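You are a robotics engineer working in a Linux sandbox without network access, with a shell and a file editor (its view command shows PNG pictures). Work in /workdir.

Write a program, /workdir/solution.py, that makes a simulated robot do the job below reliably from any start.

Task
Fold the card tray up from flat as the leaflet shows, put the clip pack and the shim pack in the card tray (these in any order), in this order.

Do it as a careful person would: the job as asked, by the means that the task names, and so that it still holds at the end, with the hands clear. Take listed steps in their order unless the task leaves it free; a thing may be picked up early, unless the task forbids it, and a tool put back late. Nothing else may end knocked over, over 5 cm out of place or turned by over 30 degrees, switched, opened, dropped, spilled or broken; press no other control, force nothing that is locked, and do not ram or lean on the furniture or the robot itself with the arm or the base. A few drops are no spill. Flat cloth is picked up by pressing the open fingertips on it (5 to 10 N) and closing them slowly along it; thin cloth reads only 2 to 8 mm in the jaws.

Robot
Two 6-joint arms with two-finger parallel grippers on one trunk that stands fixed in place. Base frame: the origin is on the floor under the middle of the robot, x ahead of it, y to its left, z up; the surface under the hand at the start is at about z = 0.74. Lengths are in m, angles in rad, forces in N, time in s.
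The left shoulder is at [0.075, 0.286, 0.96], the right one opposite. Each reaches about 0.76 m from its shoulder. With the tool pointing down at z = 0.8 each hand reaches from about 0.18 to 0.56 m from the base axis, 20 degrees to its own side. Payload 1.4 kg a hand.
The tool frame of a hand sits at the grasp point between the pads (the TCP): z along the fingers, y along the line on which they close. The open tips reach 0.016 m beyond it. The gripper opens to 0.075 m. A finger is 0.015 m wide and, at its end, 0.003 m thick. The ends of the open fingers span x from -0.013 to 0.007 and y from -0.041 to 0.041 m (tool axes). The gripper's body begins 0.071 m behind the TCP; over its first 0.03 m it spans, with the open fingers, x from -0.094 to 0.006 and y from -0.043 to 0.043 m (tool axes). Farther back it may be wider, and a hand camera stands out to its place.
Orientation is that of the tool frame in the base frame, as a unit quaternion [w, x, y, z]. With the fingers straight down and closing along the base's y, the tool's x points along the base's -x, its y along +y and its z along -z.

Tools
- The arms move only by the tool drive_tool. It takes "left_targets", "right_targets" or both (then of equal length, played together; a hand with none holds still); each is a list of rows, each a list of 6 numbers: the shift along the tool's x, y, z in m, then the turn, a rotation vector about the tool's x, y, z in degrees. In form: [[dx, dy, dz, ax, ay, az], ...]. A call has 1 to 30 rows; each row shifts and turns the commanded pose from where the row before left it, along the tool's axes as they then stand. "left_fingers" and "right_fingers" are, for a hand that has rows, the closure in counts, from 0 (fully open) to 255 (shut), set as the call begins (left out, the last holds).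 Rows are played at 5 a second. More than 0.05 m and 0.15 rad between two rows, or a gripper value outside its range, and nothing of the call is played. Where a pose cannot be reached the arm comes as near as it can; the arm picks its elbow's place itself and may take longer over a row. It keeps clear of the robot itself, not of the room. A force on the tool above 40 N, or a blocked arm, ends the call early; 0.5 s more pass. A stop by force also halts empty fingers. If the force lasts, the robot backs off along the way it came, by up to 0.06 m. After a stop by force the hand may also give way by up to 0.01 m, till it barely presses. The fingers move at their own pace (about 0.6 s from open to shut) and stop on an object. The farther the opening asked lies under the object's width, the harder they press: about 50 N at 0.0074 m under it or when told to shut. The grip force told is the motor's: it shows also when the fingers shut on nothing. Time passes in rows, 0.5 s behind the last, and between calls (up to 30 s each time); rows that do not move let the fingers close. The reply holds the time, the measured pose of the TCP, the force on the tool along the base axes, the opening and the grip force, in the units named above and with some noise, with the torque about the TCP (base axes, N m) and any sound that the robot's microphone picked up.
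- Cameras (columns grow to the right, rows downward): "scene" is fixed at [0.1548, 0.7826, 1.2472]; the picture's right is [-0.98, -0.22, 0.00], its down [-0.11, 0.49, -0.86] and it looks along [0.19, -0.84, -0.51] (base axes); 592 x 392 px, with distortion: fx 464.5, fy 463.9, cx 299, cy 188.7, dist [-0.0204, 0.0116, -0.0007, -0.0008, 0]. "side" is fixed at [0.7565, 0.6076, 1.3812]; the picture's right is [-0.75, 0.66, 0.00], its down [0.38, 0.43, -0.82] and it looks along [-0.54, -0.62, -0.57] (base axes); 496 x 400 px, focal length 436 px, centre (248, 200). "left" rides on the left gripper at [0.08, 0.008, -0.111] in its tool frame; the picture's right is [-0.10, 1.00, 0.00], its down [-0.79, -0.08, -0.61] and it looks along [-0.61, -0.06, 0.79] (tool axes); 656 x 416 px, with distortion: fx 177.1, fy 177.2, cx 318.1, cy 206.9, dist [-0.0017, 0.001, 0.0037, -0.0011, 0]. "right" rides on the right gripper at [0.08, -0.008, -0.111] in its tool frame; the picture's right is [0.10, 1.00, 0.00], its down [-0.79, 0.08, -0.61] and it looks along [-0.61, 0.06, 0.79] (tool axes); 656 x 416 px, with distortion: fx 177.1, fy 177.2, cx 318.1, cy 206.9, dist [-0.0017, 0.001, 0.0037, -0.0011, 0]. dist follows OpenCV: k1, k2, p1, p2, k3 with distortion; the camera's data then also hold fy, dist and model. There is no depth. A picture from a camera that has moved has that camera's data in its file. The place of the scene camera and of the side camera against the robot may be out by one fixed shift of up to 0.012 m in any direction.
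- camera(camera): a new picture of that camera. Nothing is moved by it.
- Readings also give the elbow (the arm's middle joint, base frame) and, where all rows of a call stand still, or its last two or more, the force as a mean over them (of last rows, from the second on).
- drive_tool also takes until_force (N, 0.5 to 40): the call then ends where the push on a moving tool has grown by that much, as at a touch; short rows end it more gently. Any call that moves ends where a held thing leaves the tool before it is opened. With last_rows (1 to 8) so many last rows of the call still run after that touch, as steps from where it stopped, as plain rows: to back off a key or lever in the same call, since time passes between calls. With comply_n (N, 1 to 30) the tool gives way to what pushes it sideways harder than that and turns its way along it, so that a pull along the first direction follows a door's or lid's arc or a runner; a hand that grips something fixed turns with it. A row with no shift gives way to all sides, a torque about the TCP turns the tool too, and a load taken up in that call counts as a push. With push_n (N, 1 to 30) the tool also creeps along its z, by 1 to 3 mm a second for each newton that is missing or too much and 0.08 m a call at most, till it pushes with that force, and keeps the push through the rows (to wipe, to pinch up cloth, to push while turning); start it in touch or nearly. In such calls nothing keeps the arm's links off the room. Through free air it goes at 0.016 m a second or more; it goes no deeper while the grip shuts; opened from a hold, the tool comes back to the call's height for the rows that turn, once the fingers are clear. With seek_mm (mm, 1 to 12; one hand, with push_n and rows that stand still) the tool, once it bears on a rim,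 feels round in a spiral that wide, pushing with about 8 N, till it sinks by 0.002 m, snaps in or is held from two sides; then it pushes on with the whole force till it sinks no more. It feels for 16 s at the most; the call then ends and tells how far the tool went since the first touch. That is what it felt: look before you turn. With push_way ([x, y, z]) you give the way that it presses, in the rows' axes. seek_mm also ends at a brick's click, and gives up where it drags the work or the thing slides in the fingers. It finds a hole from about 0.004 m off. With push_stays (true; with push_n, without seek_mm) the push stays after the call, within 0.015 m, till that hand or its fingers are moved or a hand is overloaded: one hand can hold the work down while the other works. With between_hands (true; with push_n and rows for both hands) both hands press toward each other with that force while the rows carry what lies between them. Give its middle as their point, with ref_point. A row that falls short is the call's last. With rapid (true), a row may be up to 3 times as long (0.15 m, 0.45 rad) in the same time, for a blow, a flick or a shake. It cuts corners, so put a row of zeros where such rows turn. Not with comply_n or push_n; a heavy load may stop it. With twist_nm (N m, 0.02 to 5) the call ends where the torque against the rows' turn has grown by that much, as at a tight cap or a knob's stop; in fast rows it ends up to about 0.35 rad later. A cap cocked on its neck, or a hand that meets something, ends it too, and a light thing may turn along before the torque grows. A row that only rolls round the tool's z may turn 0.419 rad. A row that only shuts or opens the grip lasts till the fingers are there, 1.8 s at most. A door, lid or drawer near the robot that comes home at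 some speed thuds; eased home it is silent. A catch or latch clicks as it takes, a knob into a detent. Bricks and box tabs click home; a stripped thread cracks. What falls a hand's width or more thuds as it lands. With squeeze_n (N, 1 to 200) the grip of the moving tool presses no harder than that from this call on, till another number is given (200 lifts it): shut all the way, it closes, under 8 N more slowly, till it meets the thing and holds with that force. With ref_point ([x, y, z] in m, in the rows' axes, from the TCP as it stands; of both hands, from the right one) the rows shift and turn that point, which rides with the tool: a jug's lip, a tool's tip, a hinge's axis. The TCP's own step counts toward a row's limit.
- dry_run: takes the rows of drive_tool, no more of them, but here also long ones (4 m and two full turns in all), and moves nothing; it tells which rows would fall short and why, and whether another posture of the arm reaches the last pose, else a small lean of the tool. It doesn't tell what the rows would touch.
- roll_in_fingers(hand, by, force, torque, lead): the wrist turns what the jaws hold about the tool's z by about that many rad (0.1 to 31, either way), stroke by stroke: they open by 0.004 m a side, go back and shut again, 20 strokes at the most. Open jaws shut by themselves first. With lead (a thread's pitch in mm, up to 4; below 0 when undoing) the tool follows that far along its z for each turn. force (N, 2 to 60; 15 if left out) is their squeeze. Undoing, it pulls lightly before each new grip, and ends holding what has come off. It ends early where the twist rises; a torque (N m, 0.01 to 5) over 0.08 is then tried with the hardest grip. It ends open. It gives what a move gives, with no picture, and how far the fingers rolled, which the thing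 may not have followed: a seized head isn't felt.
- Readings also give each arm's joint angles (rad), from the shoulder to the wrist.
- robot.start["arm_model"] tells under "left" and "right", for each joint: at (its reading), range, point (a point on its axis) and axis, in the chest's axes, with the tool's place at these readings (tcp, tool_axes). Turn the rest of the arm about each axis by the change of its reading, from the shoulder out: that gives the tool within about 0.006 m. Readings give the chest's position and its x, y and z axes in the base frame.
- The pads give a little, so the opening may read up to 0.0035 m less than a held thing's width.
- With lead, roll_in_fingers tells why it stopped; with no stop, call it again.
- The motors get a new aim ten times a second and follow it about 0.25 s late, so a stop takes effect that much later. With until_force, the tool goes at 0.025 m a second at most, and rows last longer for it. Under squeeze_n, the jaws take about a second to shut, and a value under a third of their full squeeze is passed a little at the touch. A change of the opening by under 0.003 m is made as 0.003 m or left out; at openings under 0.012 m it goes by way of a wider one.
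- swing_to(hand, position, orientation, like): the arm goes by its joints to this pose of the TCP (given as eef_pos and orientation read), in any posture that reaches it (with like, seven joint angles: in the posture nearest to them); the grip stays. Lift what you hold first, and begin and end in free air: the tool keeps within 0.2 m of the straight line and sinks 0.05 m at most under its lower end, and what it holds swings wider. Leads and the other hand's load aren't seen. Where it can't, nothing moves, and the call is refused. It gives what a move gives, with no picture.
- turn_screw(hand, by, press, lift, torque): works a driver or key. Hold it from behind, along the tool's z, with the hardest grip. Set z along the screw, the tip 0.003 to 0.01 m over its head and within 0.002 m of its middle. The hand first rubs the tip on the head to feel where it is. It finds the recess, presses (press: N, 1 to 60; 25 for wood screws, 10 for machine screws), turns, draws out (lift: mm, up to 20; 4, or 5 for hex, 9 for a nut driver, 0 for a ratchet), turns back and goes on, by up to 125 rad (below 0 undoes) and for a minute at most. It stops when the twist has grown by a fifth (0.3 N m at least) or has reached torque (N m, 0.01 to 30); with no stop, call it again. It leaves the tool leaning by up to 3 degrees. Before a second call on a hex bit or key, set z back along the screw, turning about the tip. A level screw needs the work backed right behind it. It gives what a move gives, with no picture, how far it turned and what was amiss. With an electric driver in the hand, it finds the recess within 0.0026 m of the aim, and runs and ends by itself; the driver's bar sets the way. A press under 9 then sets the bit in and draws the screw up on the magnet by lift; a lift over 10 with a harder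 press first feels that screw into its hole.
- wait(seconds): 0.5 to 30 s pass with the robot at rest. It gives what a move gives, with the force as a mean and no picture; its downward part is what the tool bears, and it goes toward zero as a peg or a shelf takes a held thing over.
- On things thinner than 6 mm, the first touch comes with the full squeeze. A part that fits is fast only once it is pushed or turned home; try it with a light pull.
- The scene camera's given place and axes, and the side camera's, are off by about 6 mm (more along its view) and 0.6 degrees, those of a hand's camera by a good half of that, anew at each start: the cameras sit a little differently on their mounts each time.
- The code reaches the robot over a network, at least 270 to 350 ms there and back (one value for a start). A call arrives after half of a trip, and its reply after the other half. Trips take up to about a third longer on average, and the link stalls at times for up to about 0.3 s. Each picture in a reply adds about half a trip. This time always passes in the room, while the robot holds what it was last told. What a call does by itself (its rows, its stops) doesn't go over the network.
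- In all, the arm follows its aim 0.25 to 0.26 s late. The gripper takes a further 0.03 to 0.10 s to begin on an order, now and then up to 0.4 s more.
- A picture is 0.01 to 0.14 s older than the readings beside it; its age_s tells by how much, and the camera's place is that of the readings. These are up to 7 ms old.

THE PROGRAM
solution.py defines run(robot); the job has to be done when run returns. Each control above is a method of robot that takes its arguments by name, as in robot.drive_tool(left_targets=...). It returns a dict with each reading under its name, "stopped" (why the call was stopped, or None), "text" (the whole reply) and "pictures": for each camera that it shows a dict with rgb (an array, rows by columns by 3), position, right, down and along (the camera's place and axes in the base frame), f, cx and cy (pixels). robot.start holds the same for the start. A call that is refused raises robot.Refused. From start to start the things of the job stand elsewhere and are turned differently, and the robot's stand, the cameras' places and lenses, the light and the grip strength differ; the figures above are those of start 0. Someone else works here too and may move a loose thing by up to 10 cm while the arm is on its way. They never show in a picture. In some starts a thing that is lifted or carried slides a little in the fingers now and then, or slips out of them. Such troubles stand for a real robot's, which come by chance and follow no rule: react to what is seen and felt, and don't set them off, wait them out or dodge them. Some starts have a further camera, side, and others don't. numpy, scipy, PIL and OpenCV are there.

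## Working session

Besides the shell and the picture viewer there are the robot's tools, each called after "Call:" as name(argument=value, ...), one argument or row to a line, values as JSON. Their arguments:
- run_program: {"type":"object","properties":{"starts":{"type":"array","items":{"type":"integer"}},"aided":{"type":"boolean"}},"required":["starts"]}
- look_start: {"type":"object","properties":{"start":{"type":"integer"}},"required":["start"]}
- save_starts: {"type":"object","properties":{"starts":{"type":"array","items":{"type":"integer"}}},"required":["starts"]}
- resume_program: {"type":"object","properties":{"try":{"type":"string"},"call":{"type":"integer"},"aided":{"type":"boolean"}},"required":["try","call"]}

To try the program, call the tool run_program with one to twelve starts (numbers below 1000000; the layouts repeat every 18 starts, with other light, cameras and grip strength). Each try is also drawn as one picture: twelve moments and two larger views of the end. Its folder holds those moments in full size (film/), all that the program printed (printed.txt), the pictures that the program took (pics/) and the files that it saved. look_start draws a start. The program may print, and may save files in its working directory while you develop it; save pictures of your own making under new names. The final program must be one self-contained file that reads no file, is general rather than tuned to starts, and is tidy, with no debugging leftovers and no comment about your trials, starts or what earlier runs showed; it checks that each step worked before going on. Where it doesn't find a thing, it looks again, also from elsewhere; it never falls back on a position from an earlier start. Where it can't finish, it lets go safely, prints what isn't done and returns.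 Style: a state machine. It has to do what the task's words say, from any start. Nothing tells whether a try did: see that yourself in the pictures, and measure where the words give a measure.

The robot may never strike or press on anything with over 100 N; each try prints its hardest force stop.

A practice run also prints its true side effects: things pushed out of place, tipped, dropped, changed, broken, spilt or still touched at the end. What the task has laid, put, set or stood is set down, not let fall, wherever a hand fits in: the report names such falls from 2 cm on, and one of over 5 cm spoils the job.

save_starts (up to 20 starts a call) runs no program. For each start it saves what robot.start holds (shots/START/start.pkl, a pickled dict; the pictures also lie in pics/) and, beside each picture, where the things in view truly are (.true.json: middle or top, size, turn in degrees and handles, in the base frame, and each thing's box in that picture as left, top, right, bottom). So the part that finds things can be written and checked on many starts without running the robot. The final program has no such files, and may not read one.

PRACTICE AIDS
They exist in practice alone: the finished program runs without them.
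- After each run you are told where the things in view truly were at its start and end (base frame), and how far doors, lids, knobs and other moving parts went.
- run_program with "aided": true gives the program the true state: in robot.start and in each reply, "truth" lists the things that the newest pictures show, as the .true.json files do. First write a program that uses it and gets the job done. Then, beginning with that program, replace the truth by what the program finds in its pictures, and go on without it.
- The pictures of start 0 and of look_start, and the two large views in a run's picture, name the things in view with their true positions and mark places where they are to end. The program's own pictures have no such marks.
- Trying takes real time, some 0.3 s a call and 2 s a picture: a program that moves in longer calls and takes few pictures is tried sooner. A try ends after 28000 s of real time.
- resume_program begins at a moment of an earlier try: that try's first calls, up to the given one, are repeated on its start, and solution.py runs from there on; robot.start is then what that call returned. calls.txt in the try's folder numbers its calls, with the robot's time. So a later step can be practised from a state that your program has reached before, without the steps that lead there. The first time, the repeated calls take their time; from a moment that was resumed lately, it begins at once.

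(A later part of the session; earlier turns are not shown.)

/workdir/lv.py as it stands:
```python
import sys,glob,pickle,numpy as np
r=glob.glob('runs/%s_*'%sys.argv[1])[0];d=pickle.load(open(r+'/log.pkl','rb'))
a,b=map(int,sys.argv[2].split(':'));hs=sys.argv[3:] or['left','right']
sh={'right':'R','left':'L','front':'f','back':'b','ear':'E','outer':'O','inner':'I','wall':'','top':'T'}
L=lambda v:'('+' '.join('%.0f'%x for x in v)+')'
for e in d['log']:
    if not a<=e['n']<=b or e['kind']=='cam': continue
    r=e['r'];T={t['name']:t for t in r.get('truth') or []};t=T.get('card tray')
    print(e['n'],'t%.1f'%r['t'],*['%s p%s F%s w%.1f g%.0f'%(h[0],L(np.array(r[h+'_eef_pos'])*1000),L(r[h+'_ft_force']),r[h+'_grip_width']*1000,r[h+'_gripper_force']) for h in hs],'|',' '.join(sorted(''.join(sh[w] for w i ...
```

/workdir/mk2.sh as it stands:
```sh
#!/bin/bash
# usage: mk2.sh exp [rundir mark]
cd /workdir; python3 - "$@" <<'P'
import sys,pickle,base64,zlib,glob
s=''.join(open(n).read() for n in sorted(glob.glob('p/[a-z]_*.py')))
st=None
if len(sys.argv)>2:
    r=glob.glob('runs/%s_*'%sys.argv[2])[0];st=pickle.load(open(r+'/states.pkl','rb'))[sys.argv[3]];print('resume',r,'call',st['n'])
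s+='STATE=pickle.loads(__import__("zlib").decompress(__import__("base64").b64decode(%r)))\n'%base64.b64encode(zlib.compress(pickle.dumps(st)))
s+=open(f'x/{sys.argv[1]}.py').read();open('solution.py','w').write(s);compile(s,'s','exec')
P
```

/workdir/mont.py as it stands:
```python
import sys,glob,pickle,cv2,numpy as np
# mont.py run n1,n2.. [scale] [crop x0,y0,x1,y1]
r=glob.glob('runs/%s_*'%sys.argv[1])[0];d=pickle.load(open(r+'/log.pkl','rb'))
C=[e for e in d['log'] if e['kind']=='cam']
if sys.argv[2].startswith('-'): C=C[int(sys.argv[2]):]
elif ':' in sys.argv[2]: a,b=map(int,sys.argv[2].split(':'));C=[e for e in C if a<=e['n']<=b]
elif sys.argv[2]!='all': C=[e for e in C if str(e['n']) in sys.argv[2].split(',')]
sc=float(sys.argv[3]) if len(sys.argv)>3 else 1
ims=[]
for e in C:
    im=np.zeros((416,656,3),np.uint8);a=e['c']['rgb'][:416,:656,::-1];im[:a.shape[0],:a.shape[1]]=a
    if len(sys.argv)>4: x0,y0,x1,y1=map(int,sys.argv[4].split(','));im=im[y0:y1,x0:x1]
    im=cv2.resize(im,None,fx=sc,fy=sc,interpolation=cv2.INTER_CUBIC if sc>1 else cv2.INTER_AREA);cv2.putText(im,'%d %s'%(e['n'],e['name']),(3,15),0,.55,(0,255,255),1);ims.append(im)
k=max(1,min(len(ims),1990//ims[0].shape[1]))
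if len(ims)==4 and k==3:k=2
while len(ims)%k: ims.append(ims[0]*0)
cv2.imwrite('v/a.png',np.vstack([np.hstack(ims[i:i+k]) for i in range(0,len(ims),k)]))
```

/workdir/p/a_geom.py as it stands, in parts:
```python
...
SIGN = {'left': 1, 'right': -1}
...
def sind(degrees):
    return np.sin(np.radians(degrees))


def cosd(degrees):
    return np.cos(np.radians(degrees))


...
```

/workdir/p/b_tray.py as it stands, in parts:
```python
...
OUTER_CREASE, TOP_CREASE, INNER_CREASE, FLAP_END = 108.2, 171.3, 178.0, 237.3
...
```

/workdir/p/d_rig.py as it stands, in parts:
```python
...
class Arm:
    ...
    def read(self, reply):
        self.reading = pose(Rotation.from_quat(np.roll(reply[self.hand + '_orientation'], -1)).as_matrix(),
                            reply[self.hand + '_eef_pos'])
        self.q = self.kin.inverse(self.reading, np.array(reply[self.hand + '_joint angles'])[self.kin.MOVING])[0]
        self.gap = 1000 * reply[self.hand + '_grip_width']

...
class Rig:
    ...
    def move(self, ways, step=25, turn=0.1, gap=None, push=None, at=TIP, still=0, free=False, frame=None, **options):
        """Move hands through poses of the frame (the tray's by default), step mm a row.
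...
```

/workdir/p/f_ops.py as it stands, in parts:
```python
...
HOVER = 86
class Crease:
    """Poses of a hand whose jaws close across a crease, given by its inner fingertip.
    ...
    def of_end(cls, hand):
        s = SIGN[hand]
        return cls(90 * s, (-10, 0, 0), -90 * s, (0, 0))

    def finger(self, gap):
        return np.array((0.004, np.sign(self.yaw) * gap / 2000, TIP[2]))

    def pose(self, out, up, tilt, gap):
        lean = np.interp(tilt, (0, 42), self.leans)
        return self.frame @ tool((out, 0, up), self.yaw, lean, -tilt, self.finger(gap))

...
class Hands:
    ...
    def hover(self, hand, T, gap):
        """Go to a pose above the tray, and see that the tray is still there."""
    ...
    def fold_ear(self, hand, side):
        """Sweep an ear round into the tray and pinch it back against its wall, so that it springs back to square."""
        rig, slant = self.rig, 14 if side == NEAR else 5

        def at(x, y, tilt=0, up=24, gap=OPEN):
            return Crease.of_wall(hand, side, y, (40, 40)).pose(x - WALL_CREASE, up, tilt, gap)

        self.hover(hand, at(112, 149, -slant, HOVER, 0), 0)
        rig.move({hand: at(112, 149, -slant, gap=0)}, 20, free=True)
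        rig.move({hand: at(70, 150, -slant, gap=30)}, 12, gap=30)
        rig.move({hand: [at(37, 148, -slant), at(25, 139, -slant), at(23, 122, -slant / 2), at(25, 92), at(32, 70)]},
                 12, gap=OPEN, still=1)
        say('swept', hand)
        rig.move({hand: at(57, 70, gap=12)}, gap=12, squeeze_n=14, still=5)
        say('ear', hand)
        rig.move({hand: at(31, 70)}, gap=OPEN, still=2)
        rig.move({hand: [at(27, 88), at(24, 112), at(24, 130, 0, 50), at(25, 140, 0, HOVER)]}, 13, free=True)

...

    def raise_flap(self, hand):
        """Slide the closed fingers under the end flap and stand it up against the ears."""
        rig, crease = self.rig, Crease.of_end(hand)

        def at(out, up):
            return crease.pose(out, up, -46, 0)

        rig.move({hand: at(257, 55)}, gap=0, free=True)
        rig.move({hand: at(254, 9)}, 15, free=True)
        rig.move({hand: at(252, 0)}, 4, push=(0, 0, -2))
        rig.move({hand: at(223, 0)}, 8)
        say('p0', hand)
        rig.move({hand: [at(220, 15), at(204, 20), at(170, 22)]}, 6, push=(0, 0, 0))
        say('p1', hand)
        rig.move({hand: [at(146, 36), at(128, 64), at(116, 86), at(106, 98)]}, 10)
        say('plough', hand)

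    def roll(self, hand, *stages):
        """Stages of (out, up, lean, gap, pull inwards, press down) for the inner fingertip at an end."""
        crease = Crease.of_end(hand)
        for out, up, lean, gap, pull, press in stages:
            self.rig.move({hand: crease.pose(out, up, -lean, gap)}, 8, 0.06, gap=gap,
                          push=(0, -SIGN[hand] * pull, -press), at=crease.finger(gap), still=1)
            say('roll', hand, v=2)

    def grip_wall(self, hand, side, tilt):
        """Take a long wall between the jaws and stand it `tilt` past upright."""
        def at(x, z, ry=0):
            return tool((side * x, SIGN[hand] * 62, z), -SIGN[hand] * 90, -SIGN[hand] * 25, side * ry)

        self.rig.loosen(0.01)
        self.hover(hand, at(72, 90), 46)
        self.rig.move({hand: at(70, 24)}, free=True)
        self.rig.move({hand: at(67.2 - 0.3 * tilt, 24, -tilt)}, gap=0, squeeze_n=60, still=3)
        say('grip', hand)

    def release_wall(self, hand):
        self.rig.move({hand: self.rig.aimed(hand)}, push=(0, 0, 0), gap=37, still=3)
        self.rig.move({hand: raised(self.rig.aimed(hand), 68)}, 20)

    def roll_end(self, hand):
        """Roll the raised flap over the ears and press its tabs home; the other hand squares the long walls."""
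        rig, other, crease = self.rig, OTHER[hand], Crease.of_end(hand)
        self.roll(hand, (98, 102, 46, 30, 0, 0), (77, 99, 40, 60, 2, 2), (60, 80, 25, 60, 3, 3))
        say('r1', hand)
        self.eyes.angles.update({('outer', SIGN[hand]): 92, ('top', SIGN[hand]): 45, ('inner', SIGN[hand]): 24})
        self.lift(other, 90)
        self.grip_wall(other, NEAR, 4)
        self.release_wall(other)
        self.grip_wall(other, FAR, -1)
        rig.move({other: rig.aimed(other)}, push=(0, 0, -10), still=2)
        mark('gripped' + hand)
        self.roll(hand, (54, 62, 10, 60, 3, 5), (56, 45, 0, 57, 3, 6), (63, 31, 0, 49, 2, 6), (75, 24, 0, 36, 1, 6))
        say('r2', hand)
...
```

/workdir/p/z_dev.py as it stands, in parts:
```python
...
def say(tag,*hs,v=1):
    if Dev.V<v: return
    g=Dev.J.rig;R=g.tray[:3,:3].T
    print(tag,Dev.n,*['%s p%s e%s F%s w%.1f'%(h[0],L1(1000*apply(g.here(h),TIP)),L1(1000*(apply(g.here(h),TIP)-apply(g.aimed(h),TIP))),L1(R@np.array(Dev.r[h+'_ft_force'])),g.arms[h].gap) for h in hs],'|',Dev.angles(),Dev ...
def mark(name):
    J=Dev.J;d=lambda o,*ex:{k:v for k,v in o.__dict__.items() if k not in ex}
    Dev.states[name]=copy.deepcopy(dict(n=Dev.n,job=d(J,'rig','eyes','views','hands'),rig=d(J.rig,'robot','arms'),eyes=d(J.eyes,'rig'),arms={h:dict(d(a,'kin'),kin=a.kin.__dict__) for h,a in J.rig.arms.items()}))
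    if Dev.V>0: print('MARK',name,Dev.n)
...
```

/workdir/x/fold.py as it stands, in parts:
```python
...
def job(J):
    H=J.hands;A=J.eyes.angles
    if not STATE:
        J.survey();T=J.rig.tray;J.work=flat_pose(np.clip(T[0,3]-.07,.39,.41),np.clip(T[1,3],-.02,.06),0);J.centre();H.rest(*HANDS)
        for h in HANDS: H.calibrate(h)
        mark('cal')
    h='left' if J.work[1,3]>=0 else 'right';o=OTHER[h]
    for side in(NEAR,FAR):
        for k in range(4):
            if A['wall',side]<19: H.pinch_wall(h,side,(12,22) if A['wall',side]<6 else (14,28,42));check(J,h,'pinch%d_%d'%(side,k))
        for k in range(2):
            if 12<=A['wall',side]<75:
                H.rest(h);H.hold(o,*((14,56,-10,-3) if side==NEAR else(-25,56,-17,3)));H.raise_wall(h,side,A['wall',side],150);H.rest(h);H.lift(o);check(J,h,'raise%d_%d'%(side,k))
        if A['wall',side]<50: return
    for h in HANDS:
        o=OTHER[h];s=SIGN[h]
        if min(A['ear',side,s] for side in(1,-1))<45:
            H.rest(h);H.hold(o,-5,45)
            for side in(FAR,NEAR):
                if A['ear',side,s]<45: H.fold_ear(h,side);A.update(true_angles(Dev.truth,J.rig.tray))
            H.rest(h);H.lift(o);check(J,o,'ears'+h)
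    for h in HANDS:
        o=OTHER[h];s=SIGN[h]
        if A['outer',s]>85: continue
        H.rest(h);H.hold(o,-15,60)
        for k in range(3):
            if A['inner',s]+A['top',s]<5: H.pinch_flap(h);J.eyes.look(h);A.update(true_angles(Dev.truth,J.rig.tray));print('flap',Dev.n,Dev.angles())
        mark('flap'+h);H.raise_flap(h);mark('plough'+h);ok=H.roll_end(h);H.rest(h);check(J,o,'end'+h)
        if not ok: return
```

```bash
cd /workdir; for s in 2 8 13; do echo == $s; sed -n '/MARK earsright/,$p' runs/068_start$s/trace.txt | cut -c1-190; done
```

```text
== 2
MARK earsright 367
look r 370 ok q0.81 s1 tip (0 -0 0) tray(423 56 3) off(-12 1 0)
look l 376 ok q0.84 s4 tip (-0 -1 1) tray(423 56 3) off(-12 2 0)
pinch 382 l p(-7 201 -5) e(-1 4 -2) F(4 -1 23) w73.8 | LbE=73 LfE=75 RbE=74 RfE=75 b=71 f=74 tray(423 56 3) off(-12 2 0)
lift 385 l p(-4 200 13) e(2 5 -3) F(-0 3 18) w64.8 | LI=18 LT=13 LbE=83 LfE=75 RbE=74 RfE=75 b=72 f=74 tray(423 56 3) off(-12 2 0)
look l 389 ok q0.67 s1 tip (-0 -1 0) tray(423 56 3) off(-12 2 0)
flap 389 LI=9 LbE=73 LfE=75 RbE=74 RfE=75 b=72 f=74
MARK flapleft 389
p0 393 l p(-3 233 -1) e(3 10 -1) F(3 5 -0) w0.0 | LI=9 LbE=73 LfE=75 RbE=74 RfE=75 b=72 f=74 tray(423 56 3) off(-12 2 0)
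p1 394 l p(-2 178 23) e(4 8 1) F(4 4 -1) w0.0 | LI=37 LO=13 LT=12 LbE=73 LfE=75 RbE=74 RfE=75 b=72 f=74 tray(424 55 2) off(-13 3 1)
plough 395 l p(-6 112 94) e(0 6 -4) F(1 1 -2) w0.0 | LI=21 LO=79 LT=4 LbE=86 LfE=86 RbE=74 RfE=75 b=72 f=74 tray(424 55 2) off(-13 3 1)
MARK ploughleft 395
r1 398 l p(-6 80 70) e(0 -7 3) F(-5 3 3) w60.1 | LI=44 LO=95 LT=21 LbE=105 LfE=107 RbE=74 RfE=75 b=72 f=74 tray(424 55 2) off(-13 3 1)
look r 402 ok q0.77 s1 tip (1 2 -0) tray(424 55 2) off(-14 1 1)
grip 405 r p(-62 -62 23) e(4 -0 -1) F(-6 -3 1) w2.2 | LI=51 LO=90 LT=25 LbE=93 LfE=90 RbE=74 RfE=75 b=72 f=92 tray(425 58 3) TILT1 off(-15 -2 -0)
look r 409 FAILED q0.46 s1 tip (-1 2 -0) tray(426 57 2) off(-16 -1 1)
grip 412 r p(96 -62 52) e(29 0 28) F(-6 -5 11) w0.0 | LI=64 LO=90 LT=18 LbE=92 LfE=90 RbE=74 RfE=75 b=67 f=86 tray(426 57 3) TILT5 off(-16 -1 -0)
MARK grippedleft 413
r2 417 l p(-6 89 60) e(-0 -4 36) F(1 2 25) w39.6 | LI=92 LO=91 LT=4 LbE=91 LfE=96 RbE=74 RfE=75 b=68 f=85 tray(425 57 3) off(-15 -1 -0)
shut 418 l p(-6 103 65) e(0 -1 46) F(1 1 28) w0.0 | LI=71 LO=91 LT=18 LbE=94 LfE=93 RbE=74 RfE=74 b=68 f=85 tray(425 55 4) off(-15 1 -1)
slide 420 l p(-7 104 60) e(-1 -1 44) F(-3 1 33) w0.0 | LI=70 LO=90 LT=18 LbE=94 LfE=92 RbE=74 RfE=74 b=68 f=85 tray(425 55 4) off(-15 1 -1)
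slide 421 l p(-9 105 59) e(-3 -1 47) F(-5 3 36) w0.0 | LI=70 LO=90 LT=18 LbE=94 LfE=92 RbE=74 RfE=74 b=68 f=85 tray(425 55 4) off(-15 1 -1)
STOP 422 stopped in row 4 (left hand): the arm was blocked (hand on something outside); the commanded pose is now the m
TROUBLE stopped in row 4 (left hand): the arm was blocked (hand on something outside); the commanded pose is now the measured one
MARK end 422
cpu 43
== 8
MARK earsright 299
look r 302 ok q0.95 s1 tip (-1 0 -0) tray(402 63 -1) off(-13 -1 1)
look l 308 ok q0.95 s4 tip (-2 -3 1) tray(402 63 -1) off(-13 2 1)
pinch 314 l p(-4 205 -6) e(2 8 -3) F(-1 2 22) w64.7 | LbE=75 LfE=36 RbE=77 RfE=76 b=74 f=72 tray(402 63 -1) off(-13 2 1)
lift 317 l p(-4 202 10) e(2 2 -4) F(0 3 21) w62.9 | LI=23 LT=6 LbE=78 LfE=36 RbE=77 RfE=76 b=75 f=72 tray(402 63 -1) off(-13 2 1)
look l 321 ok q0.94 s1 tip (0 -1 0) tray(402 63 -1) off(-13 2 1)
flap 321 LI=8 LbE=75 LfE=36 RbE=77 RfE=76 b=75 f=72
MARK flapleft 321
p0 325 l p(-2 237 -2) e(4 14 -2) F(3 6 0) w0.0 | LI=8 LbE=75 LfE=36 RbE=77 RfE=76 b=75 f=72 tray(402 63 -1) off(-13 2 1)
p1 326 l p(-1 180 23) e(5 10 1) F(2 4 -1) w0.0 | LI=39 LO=12 LT=12 LbE=75 LfE=36 RbE=77 RfE=76 b=75 f=72 tray(403 62 -1) off(-14 3 1)
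plough 327 l p(-5 110 98) e(1 4 -0) F(1 2 -3) w0.0 | LI=25 LO=78 LT=6 LbE=86 LfE=82 RbE=77 RfE=76 b=75 f=56 tray(403 62 -1) off(-14 3 1)
MARK ploughleft 327
r1 330 l p(-4 80 74) e(2 -8 6) F(0 2 2) w60.1 | LI=57 LO=91 LT=10 LbE=94 LfE=96 RbE=77 RfE=76 b=75 f=60 tray(403 62 -1) off(-14 3 1)
look r 334 ok q0.86 s4 tip (0 1 -0) tray(403 62 -1) off(-16 1 1)
grip 337 r p(-60 -62 28) e(6 0 4) F(-4 -4 2) w2.2 | LI=61 LO=90 LT=11 LbE=91 LfE=90 RbE=77 RfE=76 b=75 f=92 tray(405 65 -2) off(-18 -2 2)
look r 341 ok q0.77 s21 tip (-2 -2 -1) tray(405 65 -1) off(-16 -0 1)
grip 344 r p(68 -59 25) e(1 3 1) F(-7 -4 -0) w2.1 | LI=61 LO=90 LT=11 LbE=90 LfE=90 RbE=77 RfE=76 b=89 f=83 tray(405 63 -1) off(-16 2 1)
MARK grippedleft 345
r2 349 l p(-6 90 20) e(0 -3 -4) F(1 -1 6) w34.8 | LI=132 LO=90 LT=14 LbE=90 LfE=90 RbE=77 RfE=76 b=88 f=82 tray(404 62 -1) off(-15 3 1)
shut 350 l p(-5 103 17) e(1 -1 -2) F(2 -2 8) w8.2 | LI=123 LO=90 LT=57 LbE=90 LfE=90 RbE=77 RfE=76 b=88 f=83 tray(404 62 -1) off(-15 3 1)
slide 352 l p(-6 103 16) e(0 -2 -0) F(2 -3 12) w8.8 | LI=119 LO=90 LT=60 LbE=90 LfE=90 RbE=77 RfE=76 b=88 f=83 tray(404 62 -1) off(-15 3 1)
slide 353 l p(-6 103 4) e(-0 -2 -8) F(-0 -2 10) w9.4 | LI=119 LO=90 LT=60 LbE=90 LfE=90 RbE=77 RfE=76 b=88 f=83 tray(404 62 -1) off(-15 3 1)
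slide 354 l p(-6 104 -2) e(-0 -2 -11) F(-1 -2 10) w9.4 | LI=119 LO=90 LT=60 LbE=90 LfE=90 RbE=77 RfE=76 b=88 f=83 tray(404 62 -1) off(-15 3 1)
shut 355 l p(-8 103 0) e(-2 -1 -19) F(3 -2 -6) w8.3 | LI=119 LO=90 LT=61 LbE=90 LfE=90 RbE=77 RfE=76 b=88 f=83 tray(404 62 -1) off(-15 3 1)
slide 357 l p(-6 103 -2) e(-0 -2 -18) F(0 -1 8) w9.0 | LI=119 LO=90 LT=61 LbE=90 LfE=90 RbE=77 RfE=76 b=88 f=83 tray(404 62 -1) off(-15 3 1)
slide 358 l p(-7 103 -3) e(-1 -2 -15) F(1 -2 12) w9.0 | LI=119 LO=90 LT=61 LbE=90 LfE=90 RbE=77 RfE=76 b=88 f=83 tray(404 62 -1) off(-15 3 1)
slide 359 l p(-7 103 -4) e(-1 -2 -13) F(1 -1 15) w9.1 | LI=119 LO=90 LT=61 LbE=90 LfE=90 RbE=77 RfE=76 b=88 f=83 tray(404 62 -1) off(-15 3 1)
look l 368 ok q0.92 s0 tip (-0 2 -0) tray(404 63 -2) off(-15 -1 2)
look r 371 ok q0.96 s5 tip (-0 1 1) tray(404 63 -2) off(-15 -1 2)
* endleft 371 LI=71 LO=48 LT=35 LbE=81 LfE=74 RbE=77 RfE=76 b=83 f=75 tray(404 63 -2) off(-15 -1 2)
MARK endleft 371
MARK end 371
cpu 38
== 13
MARK earsright 299
look r 302 ok q0.94 s1 tip (-0 0 0) tray(411 37 -1) off(-1 -0 -0)
look l 308 ok q0.92 s3 tip (0 -2 1) tray(411 37 -1) off(-1 2 0)
pinch 314 l p(-6 202 -5) e(-0 4 -2) F(2 -1 24) w73.8 | LbE=74 LfE=76 RbE=76 RfE=74 b=74 f=75 tray(411 37 -1) off(-1 2 0)
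lift 317 l p(-6 200 12) e(0 6 -3) F(-3 3 19) w63.0 | LI=23 LT=9 LbE=81 LfE=76 RbE=76 RfE=74 b=74 f=75 tray(411 37 -1) off(-1 2 0)
look l 321 ok q0.92 s1 tip (0 -0 1) tray(411 37 -1) off(-1 2 0)
flap 321 LI=8 LbE=74 LfE=76 RbE=76 RfE=74 b=74 f=75
MARK flapleft 321
p0 325 l p(-3 237 -3) e(3 14 -3) F(3 5 -0) w0.0 | LI=8 LbE=74 LfE=76 RbE=76 RfE=74 b=74 f=75 tray(411 37 -1) off(-1 2 0)
p1 326 l p(-6 180 21) e(0 10 -1) F(4 4 -1) w0.0 | LI=37 LO=12 LT=12 LbE=74 LfE=76 RbE=76 RfE=74 b=74 f=75 tray(411 37 -1) off(-1 2 0)
plough 327 l p(-7 112 93) e(-1 6 -5) F(-1 1 -2) w0.0 | LI=21 LO=79 LT=4 LbE=86 LfE=86 RbE=76 RfE=74 b=74 f=75 tray(411 37 -1) off(-1 2 0)
MARK ploughleft 327
r1 330 l p(-7 82 67) e(-1 -6 -0) F(-5 1 2) w59.8 | LI=45 LO=94 LT=24 LbE=102 LfE=103 RbE=76 RfE=74 b=74 f=75 tray(411 37 -1) off(-1 2 0)
look r 334 ok q0.84 s0 tip (2 1 -1) tray(411 37 -1) off(-2 0 -0)
grip 337 r p(-63 -66 22) e(3 -4 -2) F(-5 -3 0) w2.1 | LI=49 LO=90 LT=28 LbE=93 LfE=92 RbE=76 RfE=74 b=74 f=92 tray(412 36 -1) TILT1 off(-3 1 -0)
look r 341 ok q0.74 s3 tip (-3 3 -0) tray(413 36 -1) off(-1 -2 -0)
grip 344 r p(67 -62 23) e(-0 -0 -1) F(-6 -4 -0) w2.1 | LI=49 LO=90 LT=26 LbE=90 LfE=90 RbE=76 RfE=74 b=88 f=86 tray(413 34 0) TILT1 off(-1 0 -1)
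MARK grippedleft 345
r2 349 l p(-7 90 15) e(-1 -3 -9) F(-1 -1 4) w36.4 | LI=114 LO=89 LT=36 LbE=90 LfE=89 RbE=76 RfE=74 b=88 f=84 tray(412 33 0) off(0 1 -1)
shut 350 l p(-7 102 13) e(-1 -2 -6) F(5 -3 6) w8.0 | LI=123 LO=90 LT=57 LbE=90 LfE=90 RbE=76 RfE=74 b=88 f=84 tray(412 33 0) off(0 1 -1)
slide 352 l p(-7 102 12) e(-1 -4 -4) F(-0 -3 10) w9.1 | LI=119 LO=90 LT=60 LbE=90 LfE=90 RbE=76 RfE=74 b=88 f=84 tray(412 33 0) off(0 1 -1)
slide 353 l p(-7 102 12) e(-1 -4 -0) F(0 -2 16) w9.1 | LI=119 LO=90 LT=61 LbE=90 LfE=90 RbE=76 RfE=74 b=88 f=84 tray(412 33 0) off(0 1 -1)
slide 354 l p(-6 102 -2) e(0 -3 -11) F(-1 -1 12) w9.5 | LI=119 LO=90 LT=60 LbE=90 LfE=90 RbE=76 RfE=74 b=88 f=84 tray(412 33 -1) off(0 1 -0)
shut 355 l p(-6 103 -1) e(0 -1 -20) F(0 -0 -4) w8.4 | LI=119 LO=90 LT=61 LbE=90 LfE=90 RbE=76 RfE=74 b=88 f=84 tray(412 33 -1) off(0 1 -0)
slide 357 l p(-6 102 -2) e(0 -3 -18) F(2 -2 9) w9.1 | LI=119 LO=90 LT=61 LbE=90 LfE=90 RbE=76 RfE=74 b=88 f=84 tray(412 33 -1) off(0 1 -0)
slide 358 l p(-6 102 -3) e(0 -3 -15) F(0 -2 14) w9.1 | LI=119 LO=90 LT=61 LbE=90 LfE=90 RbE=76 RfE=74 b=88 f=84 tray(412 33 -1) off(0 1 -0)
slide 359 l p(-6 103 -3) e(0 -3 -12) F(-0 -2 17) w9.1 | LI=119 LO=90 LT=61 LbE=90 LfE=90 RbE=76 RfE=74 b=88 f=84 tray(412 33 -1) off(0 1 -0)
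look l 368 ok q0.94 s1 tip (1 0 -1) tray(412 34 -1) off(-0 0 -0)
look r 371 ok q0.95 s0 tip (-1 1 -0) tray(412 34 -1) off(-0 -0 -0)
* endleft 371 LI=68 LO=53 LT=34 LbE=82 LfE=82 RbE=76 RfE=74 b=83 f=82 tray(412 34 -1) off(-0 -0 -0)
MARK endleft 371
MARK end 371
cpu 38
```

```bash
cd /workdir && for s in 0 2 8 13; do echo == $s; grep -E '^ (pinch|raise|ears)|FAILED|^flap' runs/068_start$s/trace.txt | cut -c1-150; done
```

```text
== 0
 pinch-1_0 81 b=8 tray(396 -22 5) off(-15 -0 0)
 pinch-1_1 103 b=30 tray(393 -23 5) off(-16 -0 -0)
 raise-1_0 133 b=82 tray(397 -23 8) off(-14 -2 -1)
 pinch1_0 166 b=82 f=7 tray(398 -20 3) off(-14 0 0)
 pinch1_1 188 b=81 f=26 tray(398 -20 3) off(-14 1 0)
 raise1_0 219 LfE=-2 RfE=-2 b=81 f=83 tray(392 -24 -1) off(-15 1 0)
 earsleft 253 LfE=-2 RbE=75 RfE=76 b=74 f=73 tray(393 -24 -2) off(-13 -0 0)
 earsright 287 LbE=75 LfE=74 RbE=75 RfE=76 b=75 f=73 tray(393 -24 -2) off(-13 -2 0)
flap 309 LbE=75 LfE=74 RI=9 RbE=75 RfE=76 b=75 f=74
flap 375 LI=8 LbE=74 LfE=75 RI=98 RO=90 RT=81 RbE=90 RfE=90 b=88 f=90
== 2
look r 7 FAILED q0.76 s1 tip (4 1 -3) tray(532 65 12) off(-9 -1 -1)
look l 77 FAILED q0.76 s10 tip (0 -0 -0) tray(426 58 3) off(-14 2 -0)
 pinch-1_0 93 f=8 tray(426 58 3) off(-13 3 -0)
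 pinch-1_1 115 f=32 tray(425 58 2) off(-14 3 0)
 raise-1_0 145 f=74 tray(440 57 -6) off(-13 3 0)
 raise-1_1 173 LfE=-2 RfE=-2 f=83 tray(441 57 -6) off(-13 3 0)
 pinch1_0 194 LfE=-2 RfE=-2 b=8 f=83 tray(439 56 -5) off(-12 2 -0)
 pinch1_1 216 LfE=-2 RfE=-2 b=27 f=83 tray(439 56 -5) off(-11 2 0)
 raise1_0 247 LfE=-2 RfE=-2 b=67 f=82 tray(418 64 6) off(-12 1 0)
 raise1_1 275 LfE=-2 RfE=-2 b=77 f=82 tray(402 66 14) off(-12 2 0)
look l 308 FAILED q0.22 s1 tip (-0 -1 -0) tray(420 57 4) off(-12 2 1)
look l 317 FAILED q0.03 s1 tip (0 -1 -0) tray(420 57 4) off(-12 2 1)
 earsleft 333 LbE=73 LfE=75 RfE=-2 b=73 f=75 tray(423 56 3) off(-12 2 0)
look r 342 FAILED q0.34 s1 tip (-1 1 1) tray(423 56 3) off(-13 2 0)
look r 351 FAILED q0.52 s1 tip (-0 1 0) tray(423 56 3) off(-13 2 0)
 earsright 367 LbE=73 LfE=75 RbE=74 RfE=75 b=71 f=74 tray(423 56 3) off(-13 1 -0)
flap 389 LI=9 LbE=73 LfE=75 RbE=74 RfE=75 b=72 f=74
look r 409 FAILED q0.46 s1 tip (-1 2 -0) tray(426 57 2) off(-16 -1 1)
== 8
 pinch-1_0 93 f=8 tray(411 71 -3) off(-16 0 1)
 pinch-1_1 115 f=30 tray(406 72 -3) off(-16 -1 1)
 raise-1_0 145 f=77 tray(418 72 -9) off(-16 2 1)
 pinch1_0 178 b=8 f=76 tray(407 60 -4) off(-17 -1 1)
 pinch1_1 200 b=26 f=76 tray(407 59 -4) off(-15 -0 1)
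 raise1_0 231 LbE=-6 RbE=-6 b=83 f=76 tray(402 63 -1) off(-16 -2 1)
 earsleft 265 LbE=75 LfE=36 RbE=-6 b=73 f=77 tray(402 63 -1) off(-13 -2 1)
 earsright 299 LbE=75 LfE=36 RbE=77 RfE=76 b=74 f=72 tray(402 63 -1) off(-14 -1 1)
flap 321 LI=8 LbE=75 LfE=36 RbE=77 RfE=76 b=75 f=72
== 13
 pinch-1_0 93 f=9 tray(423 33 -5) off(-2 -1 -0)
 pinch-1_1 115 f=31 tray(421 33 -5) off(-3 -1 -1)
 raise-1_0 145 LfE=-4 RfE=-4 f=82 tray(424 33 -7) off(-1 -1 -1)
 pinch1_0 178 LfE=-4 RfE=-4 b=8 f=82 tray(415 35 -3) off(-2 -0 -1)
 pinch1_1 200 LfE=-4 RfE=-4 b=27 f=82 tray(413 35 -2) off(-2 -1 -1)
 raise1_0 231 LbE=-4 LfE=-4 RbE=-4 RfE=-4 b=83 f=82 tray(408 38 1) off(-1 -2 -1)
look l 240 FAILED q0.15 s1 tip (-1 -0 0) tray(408 38 1) off(-1 -1 -1)
look l 249 FAILED q0.45 s1 tip (-1 -0 0) tray(408 38 1) off(-1 -1 -1)
 earsleft 265 LbE=74 LfE=76 RbE=-4 RfE=-4 b=74 f=72 tray(411 37 -1) off(-2 -0 -0)
 earsright 299 LbE=74 LfE=76 RbE=76 RfE=74 b=74 f=75 tray(411 37 -1) off(-0 -0 -0)
flap 321 LI=8 LbE=74 LfE=76 RbE=76 RfE=74 b=74 f=75
```

```bash
cd /workdir && sed -n '/MARK raise1_0/,/MARK earsleft/p' runs/068_start8/trace.txt | cut -c1-170; python3 - <<'E'
s=open('p/f_ops.py').read()
a=s.index("    def raise_flap(");b=s.index("    def roll(self")
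s=s[:a]+'''    def raise_flap(self, hand):
        """Slide one finger under the edge of the end flap and swing the flap up."""
        rig, crease, gap = self.rig, Crease.of_end(hand), 50

        def at(out, up):
            return crease.pose(out, up, -47, -gap)

        rig.move({hand: at(259, 55)}, gap=gap, free=True)
        rig.move({hand: at(256, 9)}, 15, free=True)
        rig.move({hand: at(252, -1)}, 4, push=(0, 0, -2), at=crease.finger(-gap))
        rig.move({hand: at(218, -1)}, 8, at=crease.finger(-gap))
        say('p0', hand)
        rig.move({hand: [at(OUTER_CREASE + 108 * cosd(a), 108 * sind(a)) for a in (12, 25, 45, 70)]}, 10, push=(0, 0, 0))
        say('p1', hand)
        rig.move({hand: [at(190, 80), at(235, 80), at(250, 95)]}, 15, free=True)

    def bend_top(self, hand):
        """Stand the flap up against the ears and push it over close to its top, so that the top's outer crease gives."""
        rig, crease, s = self.rig, Crease.of_end(hand), SIGN[hand]

        def at(out, up, lean=46):
            return crease.pose(out, up, -lean, 0)

        rig.move({hand: at(250, 70)}, gap=0, free=True)
        rig.move({hand: at(215, 36)}, 15, free=True)
        say('b0', hand)
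        rig.move({hand: [at(OUTER_CREASE + 3 + 86 * cosd(a), 86 * sind(a)) for a in (40, 65, 88)]}, 10)
        say('b1', hand)
        for angle, force in ((25, 5), (55, 8), (80, 9), (100, 9)):
            rig.move({hand: at(OUTER_CREASE + 2 - 25 * sind(angle), 63 + 24 * cosd(angle), np.interp(angle, (25, 100), (46, 30)))},
                     5, 0.06, push=(0, -s * force * cosd(angle), -force * sind(angle)), still=1)
            say('b%d' % angle, hand)

'''+s[b:]
s=s.replace("self.roll(hand, (98, 102, 46, 30, 0, 0), (77, 99, 40, 60, 2, 2), (60, 80, 25, 60, 3, 3))","self.roll(hand, (60, 78, 25, 60, 3, 3))")
s=s.replace("('top', SIGN[hand]): 45, ('inner', SIGN[hand]): 24","('top', SIGN[hand]): 55, ('inner', SIGN[hand]): 20")
s=s.replace("self.hover(hand, at(72, 90), 46)\n        self.rig.move({hand: at(70, 24)}, free=True)","self.hover(hand, at(76, 90), 62)\n        self.rig.move({hand: at(74, 24)}, free=True)")
s=s.replace("push=(0, 0, 0), gap=37, still=3)","push=(0, 0, 0), gap=45, still=3)")
s=s.replace("        self.hover(hand, at(112, 149, -slant, HOVER, 0), 0)\n","        rig.move({hand: at(112, 149, -slant, HOVER, 0)}, 35, 0.13, gap=0, free=True)\n")
open('p/f_ops.py','w').write(s)
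s=open('x/fold.py').read()
s=s.replace("H.raise_flap(h);mark('plough'+h);","H.raise_flap(h);mark('plough'+h);H.bend_top(h);")
open('x/fold.py','w').write(s)
E
./mk2.sh fold 068_start13 earsright 2>&1 | tail -1
```

```text
MARK raise1_0 231
look r 234 ok q0.95 s6 tip (0 -3 -0) tray(402 63 -1) off(-15 -0 1)
look l 240 ok q0.71 s6 tip (-2 -3 1) tray(402 63 -1) off(-13 2 1)
swept 244 l p(76 70 30) e(7 3 3) F(-4 1 1) w74.7 | LbE=136 RbE=-6 b=74 f=76 tray(402 63 -1) off(-13 2 1)
ear 245 l p(59 71 17) e(-4 4 -9) F(5 1 -2) w51.2 | LbE=133 RbE=-6 b=74 f=76 tray(402 63 -1) off(-13 2 1)
look l 249 ok q0.75 s5 tip (3 1 0) tray(402 63 -1) off(-14 2 1)
swept 253 l p(-68 70 27) e(1 3 0) F(2 0 0) w74.7 | LbE=75 LfE=36 RbE=-6 b=73 f=77 tray(402 63 -1) off(-14 2 1)
ear 254 l p(-58 68 30) e(5 1 4) F(-4 -0 1) w50.7 | LbE=75 LfE=36 RbE=-6 b=73 f=77 tray(402 63 -1) off(-14 2 1)
look l 262 ok q0.97 s1 tip (-0 1 -0) tray(402 63 -1) off(-14 0 1)
look r 265 ok q0.96 s1 tip (-1 2 -0) tray(402 63 -1) off(-13 -2 1)
 earsleft 265 LbE=75 LfE=36 RbE=-6 b=73 f=77 tray(402 63 -1) off(-13 -2 1)
MARK earsleft 265
IndexError: list index out of range
```

```bash
cd /workdir && sed -i "s/glob.glob('runs\/%s_\*'%sys.argv\[2\])/glob.glob('runs\/%s*'%sys.argv[2])/" mk2.sh && sed -i "s/glob.glob('runs\/%s_\*'%sys.argv\[1\])/glob.glob('runs\/%s*'%sys.argv[1])/" mont.py lv.py && python3 - <<'E'
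s=open('p/f_ops.py').read()
s=s.replace("[at(37, 148, -slant), at(25, 139, -slant), at(23, 122, -slant / 2), at(25, 92), at(32, 70)]","[at(42, 146, -slant), at(32, 137, -slant), at(29, 122, -slant / 2), at(29, 92), at(33, 70)]")
s=s.replace("squeeze_n=14, still=5)","squeeze_n=28, still=5)")
open('p/f_ops.py','w').write(s)
E
./mk2.sh fold 068_start13 earsright
```

```text
resume runs/068_start13 call 299
```

Call:
resume_program(
  try="068_start13",
  call=299,
  aided=true,
)

```text
start 13: the program ran to its end; ended at 967 s after 184 calls; force stops 0; side effects: none; picture: runs/069_start13/film.png
truly, at the start (base frame, m): card tray middle [0.505, 0.031, 0.741], turned -110.0 degrees; clip pack middle [0.562, 0.328, 0.753], turned -21.0 degrees; card tray inside top [0.508, 0.029, 0.743], turned -110.0 degrees; shim pack middle [0.597, -0.29, 0.751], turned -6.0 degrees; card tray right inner wall middle [0.432, -0.166, 0.741], turned to 0.0 degrees (shut 90.0, open 0.0); card tray right wall top middle [0.444, -0.133, 0.741], turned to 0.0 degrees (shut 90.0, open 0.0); card tray left front ear middle [0.461, 0.191, 0.741], turned to 0.0 degrees (shut 90.0, open 0.0); card tray right outer wall middle [0.456, -0.101, 0.741], turned to 0.0 degrees (shut 90.0, open 0.0)
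truly, at the end (base frame, m): card tray middle [0.405, 0.045, 0.741], turned -86.0 degrees; clip pack middle [0.562, 0.328, 0.753], turned -21.0 degrees; card tray inside top [0.409, 0.046, 0.743], turned -86.0 degrees; shim pack middle [0.597, -0.29, 0.751], turned -6.0 degrees; card tray right front ear middle [0.369, -0.078, 0.775], turned to 58.6 degrees (shut 90.0, open 0.0); card tray right back ear middle [0.457, -0.067, 0.775], turned to 68.4 degrees (shut 90.0, open 0.0); card tray front wall middle [0.335, 0.04, 0.773], turned to 82.4 degrees (shut 90.0, open 0.0); card tray back wall middle [0.475, 0.051, 0.773], turned to 83.0 degrees (shut 90.0, open 0.0); card tray right outer wall middle [0.416, -0.094, 0.742], turned to 0.7 degrees (shut 90.0, open 0.0); card tray right wall top middle [0.419, -0.129, 0.742], turned to 0.1 degrees (shut 90.0, open 0.0); card tray left wall top middle [0.394, 0.192, 0.794], turned to 56.0 degrees (shut 90.0, open 0.0); card tray left inner wall middle [0.396, 0.166, 0.814], turned to 39.0 degrees (shut 90.0, open 0.0); card tray right inner wall middle [0.421, -0.163, 0.743], turned to -0.0 degrees (shut 90.0, open 0.0); card tray left front ear middle [0.356, 0.151, 0.775], turned to 81.1 degrees (shut 90.0, open 0.0); card tray left back ear middle [0.437, 0.158, 0.775], turned to 81.6 degrees (shut 90.0, open 0.0); card tray left outer wall middle [0.395, 0.173, 0.766], turned to 50.7 degrees (shut 90.0, open 0.0)
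truly, parts that move: card tray right inner wall turns from 90 (shut) to 0 (open) degrees: 0 at the start, 0 to 0 on the way, -0 at the end; card tray right wall top turns from 90 (shut) to 0 (open) degrees: 0 at the start, 0 to 0.1 on the way, 0.1 at the end; card tray left front ear turns from 90 (shut) to 0 (open) degrees: 0 at the start, -16.4 to 137.8 on the way, 81.1 at the end; card tray right outer wall turns from 90 (shut) to 0 (open) degrees: 0 at the start, 0 to 1 on the way, 0.7 at the end; card tray right front ear turns from 90 (shut) to 0 (open) degrees: 0 at the start, -16.4 to 137.7 on the way, 58.6 at the end; card tray front wall turns from 90 (shut) to 0 (open) degrees: 0 at the start, 0 to 142.4 on the way, 82.4 at the end; card tray left inner wall turns from 90 (shut) to 0 (open) degrees: 0 at the start, 0 to 76.5 on the way, 39 at the end; card tray left wall top turns from 90 (shut) to 0 (open) degrees: 0 at the start, 0 to 98.7 on the way, 56 at the end
* endleft 483 LI=39 LO=51 LT=56 LbE=82 LfE=81 RbE=68 RfE=59 b=83 f=82 tray(405 45 4) off(-0 1 -0)
```

```bash
cd /workdir && cat runs/069*/trace.txt | grep -v '^look.*ok' | sed -E 's/[LR][bf]E=[0-9-]+ //g; s/off\(.*//' | cut -c1-200
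```

```text
beside 311 l p(72 60 35) e(0 2 0) F(0 0 2) w54.9 | b=74 f=75 tray(411 37 -1) 
up73 312 l p(45 63 25) e(-15 4 -9) F(6 -1 -2) w54.9 | b=87 f=75 tray(411 37 -1) 
up90 313 l p(46 66 24) e(-8 8 -8) F(8 -1 -2) w40.3 | b=92 f=75 tray(407 39 2) 
up115 314 l p(22 78 25) e(-7 19 -13) F(10 1 -0) w40.6 | b=92 f=75 tray(393 45 9) 
up150 315 l p(15 75 11) e(7 17 -13) F(3 3 6) w40.6 | b=92 f=75 tray(392 46 10) 
 raise1_0 327 b=66 f=75 tray(381 49 18) 
MARK raise1_0 327
beside 351 l p(77 61 37) e(2 3 1) F(1 -0 2) w60.2 | b=70 f=75 tray(410 35 5) 
up66 352 l p(48 65 25) e(-15 6 -10) F(6 -2 -1) w60.2 | b=80 f=75 tray(410 35 5) 
up90 353 l p(47 68 23) e(-7 10 -9) F(7 -0 -2) w40.6 | b=92 f=75 tray(407 37 6) 
up115 354 l p(21 80 24) e(-8 22 -14) F(10 2 1) w40.9 | b=92 f=75 tray(392 41 14) 
up150 355 l p(15 77 10) e(7 19 -14) F(3 2 6) w40.9 | b=92 f=75 tray(391 42 15) 
 raise1_1 367 b=66 f=75 tray(379 45 22) 
MARK raise1_1 367
pinch 406 l p(-6 201 -4) e(0 3 -1) F(1 -2 21) w73.8 | b=67 f=75 tray(411 33 4) 
lift 409 l p(-10 175 -2) e(-4 -9 -12) F(-7 1 17) w0.0 | b=79 f=75 tray(412 33 4) 
flap 413 b=78 f=72
pinch 421 l p(-7 202 -4) e(-1 5 -1) F(1 -1 22) w72.1 | b=78 f=72 tray(412 33 4) 
lift 424 l p(-6 201 13) e(-0 5 -2) F(-2 2 19) w62.6 | LI=21 LT=10 b=78 f=72 tray(412 32 4) 
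flap 428 LI=10 b=78 f=72
MARK flapleft 428
p0 432 l p(-0 215 17) e(6 14 -1) F(3 9 4) w50.0 | LI=10 b=78 f=72 tray(412 32 4) 
p1 433 l p(-5 136 115) e(1 8 -5) F(2 2 -2) w50.0 | LI=21 LO=52 LT=9 b=76 f=72 tray(412 32 4) 
MARK ploughleft 434
b0 436 l p(-4 218 37) e(2 3 1) F(0 1 3) w0.0 | LI=12 LO=22 b=76 f=72 tray(412 32 4) 
b1 437 l p(-5 119 84) e(1 4 -2) F(5 2 -1) w0.0 | LI=16 LO=78 LT=5 b=75 f=72 tray(412 32 4) 
b25 438 l p(-7 98 83) e(-1 -2 -2) F(4 4 -0) w0.0 | LI=16 LO=91 LT=7 b=75 f=72 tray(412 32 4) 
b55 439 l p(-7 85 78) e(-1 -4 1) F(-0 3 3) w0.0 | LI=25 LO=95 LT=17 b=75 f=72 tray(412 32 4) 
b80 440 l p(-7 82 70) e(-1 -4 3) F(-4 1 9) w0.0 | LI=27 LO=94 LT=41 b=75 f=72 tray(412 32 4) 
b100 441 l p(-7 82 67) e(-1 -3 9) F(-4 -0 12) w0.0 | LI=38 LO=94 LT=39 b=75 f=72 tray(412 32 4) 
r1 442 l p(-7 69 83) e(-1 -18 17) F(-1 1 4) w59.8 | LI=61 LO=82 LT=36 b=75 f=72 tray(412 32 4) 
grip 449 r p(-63 -63 23) e(3 -1 -1) F(-4 -2 -0) w2.1 | LI=62 LO=77 LT=41 b=75 f=92 tray(413 31 4) 
grip 456 r p(68 -61 21) e(0 1 -3) F(8 3 -0) w2.1 | LI=62 LO=73 LT=42 b=89 f=83 tray(415 30 5) 
MARK grippedleft 457
r2 461 l p(-9 88 59) e(-3 -5 35) F(-0 -3 25) w36.0 | LI=55 LO=70 LT=59 b=89 f=85 tray(415 30 5) 
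shut 462 l p(-8 87 57) e(-2 -17 38) F(0 -2 22) w0.0 | LI=55 LO=88 LT=62 b=89 f=92 tray(415 30 5) 
slide 464 l p(-9 88 55) e(-3 -18 39) F(-5 -1 29) w0.0 | LI=55 LO=88 LT=63 b=89 f=92 tray(415 30 5) 
slide 465 l p(-12 89 50) e(-6 -16 38) F(-1 -2 31) w0.0 | LI=55 LO=88 LT=64 b=89 f=92 tray(415 30 5) 
slide 466 l p(-12 89 49) e(-6 -16 40) F(-5 -1 34) w0.0 | LI=56 LO=88 LT=65 b=89 f=92 tray(415 30 5) 
shut 467 l p(-8 88 55) e(-2 -16 36) F(-3 0 17) w0.0 | LI=57 LO=88 LT=65 b=89 f=91 tray(415 30 5) 
slide 469 l p(3 81 10) e(9 -24 -6) F(-0 -6 11) w0.0 | LI=67 LO=89 LT=93 b=89 f=89 tray(415 31 4) 
slide 470 l p(4 79 4) e(10 -27 -8) F(-1 -6 14) w0.0 | LI=61 LO=89 LT=98 b=89 f=89 tray(415 31 4) 
slide 471 l p(5 77 0) e(11 -28 -9) F(-1 -8 14) w0.0 | LI=60 LO=89 LT=99 b=89 f=89 tray(415 32 4) 
* endleft 483 LI=39 LO=51 LT=56 b=83 f=82 tray(405 45 4) 
MARK endleft 483
MARK end 483
cpu 11
```

```bash
cd /workdir && python3 - <<'E'
s=open('p/f_ops.py').read()
a=s.index("    def bend_top(");b=s.index("    def roll(self")
s=s[:a]+s[b:]
s=s.replace("rig.move({hand: at(218, -1)}, 8,","rig.move({hand: at(208, -1)}, 8,")
s=s.replace("108 * cosd(a), 108 * sind(a)) for a in (12, 25, 45, 70)]","104 * cosd(a), 104 * sind(a)) for a in (10, 25, 45, 70)]")
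s=s.replace("        self.roll(hand, (60, 78, 25, 60, 3, 3))\n","""        rig.move({hand: crease.pose(235, 95, -46, 30)}, gap=30, free=True)
        rig.move({hand: [crease.pose(240, 50, -46, 30), crease.pose(215, 36, -46, 30)]}, 15, free=True)
        self.roll(hand, (177, 55, 46, 30, 0, 0), (146, 78, 46, 30, 1, 0), (112, 86, 46, 30, 3, 0), (96, 85, 46, 30, 5, 2),
                  (85, 79, 36, 36, 5, 6), (81, 73, 26, 40, 3, 8), (60, 80, 25, 60, 3, 3))
""")
s=s.replace("say('roll', hand, v=2)","say('roll', hand)").replace("('top', SIGN[hand]): 55, ('inner', SIGN[hand]): 20","('top', SIGN[hand]): 45, ('inner', SIGN[hand]): 25")
open('p/f_ops.py','w').write(s)
s=open('x/fold.py').read()
s=s.replace("H.bend_top(h);","").replace("if 12<=A['wall',side]<75:","if 12<=A['wall',side]<75 and max(A['ear',side,e] for e in(1,-1))<20:")
open('x/fold.py','w').write(s)
E
./mk2.sh fold 068_start13 earsright
```

```text
resume runs/068_start13 call 299
```

Call:
resume_program(
  try="068_start13",
  call=299,
  aided=true,
)

```text
start 13: the program ran to its end; ended at 900 s after 144 calls; force stops 0; side effects: none; picture: runs/070_start13/film.png
truly, at the start (base frame, m): card tray middle [0.505, 0.031, 0.741], turned -110.0 degrees; clip pack middle [0.562, 0.328, 0.753], turned -21.0 degrees; card tray inside top [0.508, 0.029, 0.743], turned -110.0 degrees; shim pack middle [0.597, -0.29, 0.751], turned -6.0 degrees; card tray right inner wall middle [0.432, -0.166, 0.741], turned to 0.0 degrees (shut 90.0, open 0.0); card tray right wall top middle [0.444, -0.133, 0.741], turned to 0.0 degrees (shut 90.0, open 0.0); card tray left front ear middle [0.461, 0.191, 0.741], turned to 0.0 degrees (shut 90.0, open 0.0); card tray right outer wall middle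 [0.456, -0.101, 0.741], turned to 0.0 degrees (shut 90.0, open 0.0)
truly, at the end (base frame, m): card tray middle [0.417, 0.033, 0.741], turned -91.0 degrees; clip pack middle [0.562, 0.328, 0.753], turned -21.0 degrees; card tray inside top [0.421, 0.033, 0.743], turned -91.0 degrees; shim pack middle [0.597, -0.29, 0.751], turned -6.0 degrees; card tray left wall top middle [0.419, 0.138, 0.805], turned to 81.5 degrees (shut 90.0, open 0.0); card tray left inner wall middle [0.419, 0.134, 0.774], turned to 97.8 degrees (shut 90.0, open 0.0); card tray left outer wall middle [0.419, 0.141, 0.773], turned to 89.6 degrees (shut 90.0, open 0.0); card tray left front ear middle [0.382, 0.138, 0.771], turned to 89.6 degrees (shut 90.0, open 0.0); card tray left back ear middle [0.455, 0.137, 0.772], turned to 89.6 degrees (shut 90.0, open 0.0); card tray front wall middle [0.351, 0.034, 0.773], turned to 90.8 degrees (shut 90.0, open 0.0); card tray back wall middle [0.483, 0.031, 0.773], turned to 90.4 degrees (shut 90.0, open 0.0); card tray right wall top middle [0.415, -0.073, 0.805], turned to 80.9 degrees (shut 90.0, open 0.0); card tray right inner wall middle [0.415, -0.069, 0.775], turned to 98.4 degrees (shut 90.0, open 0.0); card tray right outer wall middle [0.415, -0.076, 0.773], turned to 89.6 degrees (shut 90.0, open 0.0); card tray right back ear middle [0.451, -0.073, 0.772], turned to 89.6 degrees (shut 90.0, open 0.0)
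truly, parts that move: card tray right inner wall turns from 90 (shut) to 0 (open) degrees: 0 at the start, -0.1 to 110.2 on the way, 98.4 at the end; card tray right wall top turns from 90 (shut) to 0 (open) degrees: 0 at the start, 0 to 99.5 on the way, 80.9 at the end; card tray left front ear turns from 90 (shut) to 0 (open) degrees: 0 at the start, 0 to 107.7 on the way, 89.6 at the end; card tray right outer wall turns from 90 (shut) to 0 (open) degrees: 0 at the start, -0.1 to 90.4 on the way, 89.6 at the end; card tray left back ear turns from 90 (shut) to 0 (open) degrees: 74.4 at the start, 74.3 to 107 on the way, 89.6 at the end; card tray front wall turns from 90 (shut) to 0 (open) degrees: 75.1 at the start, 74.5 to 92 on the way, 90.8 at the end; card tray back wall turns from 90 (shut) to 0 (open) degrees: 73.5 at the start, 73.5 to 90.4 on the way, 90.4 at the end; card tray left outer wall turns from 90 (shut) to 0 (open) degrees: 0 at the start, -0.1 to 94.7 on the way, 89.6 at the end
* endleft 371 LI=98 LO=90 LT=81 LbE=90 LfE=90 RbE=76 RfE=74 b=89 f=88 tray(415 26 -1) off(-1 -0 0)
* endright 443 LI=98 LO=90 LT=82 LbE=90 LfE=90 RI=98 RO=90 RT=81 RbE=90 RfE=90 b=90 f=91 tray(417 33 -1) off(-2 0 -1)
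```

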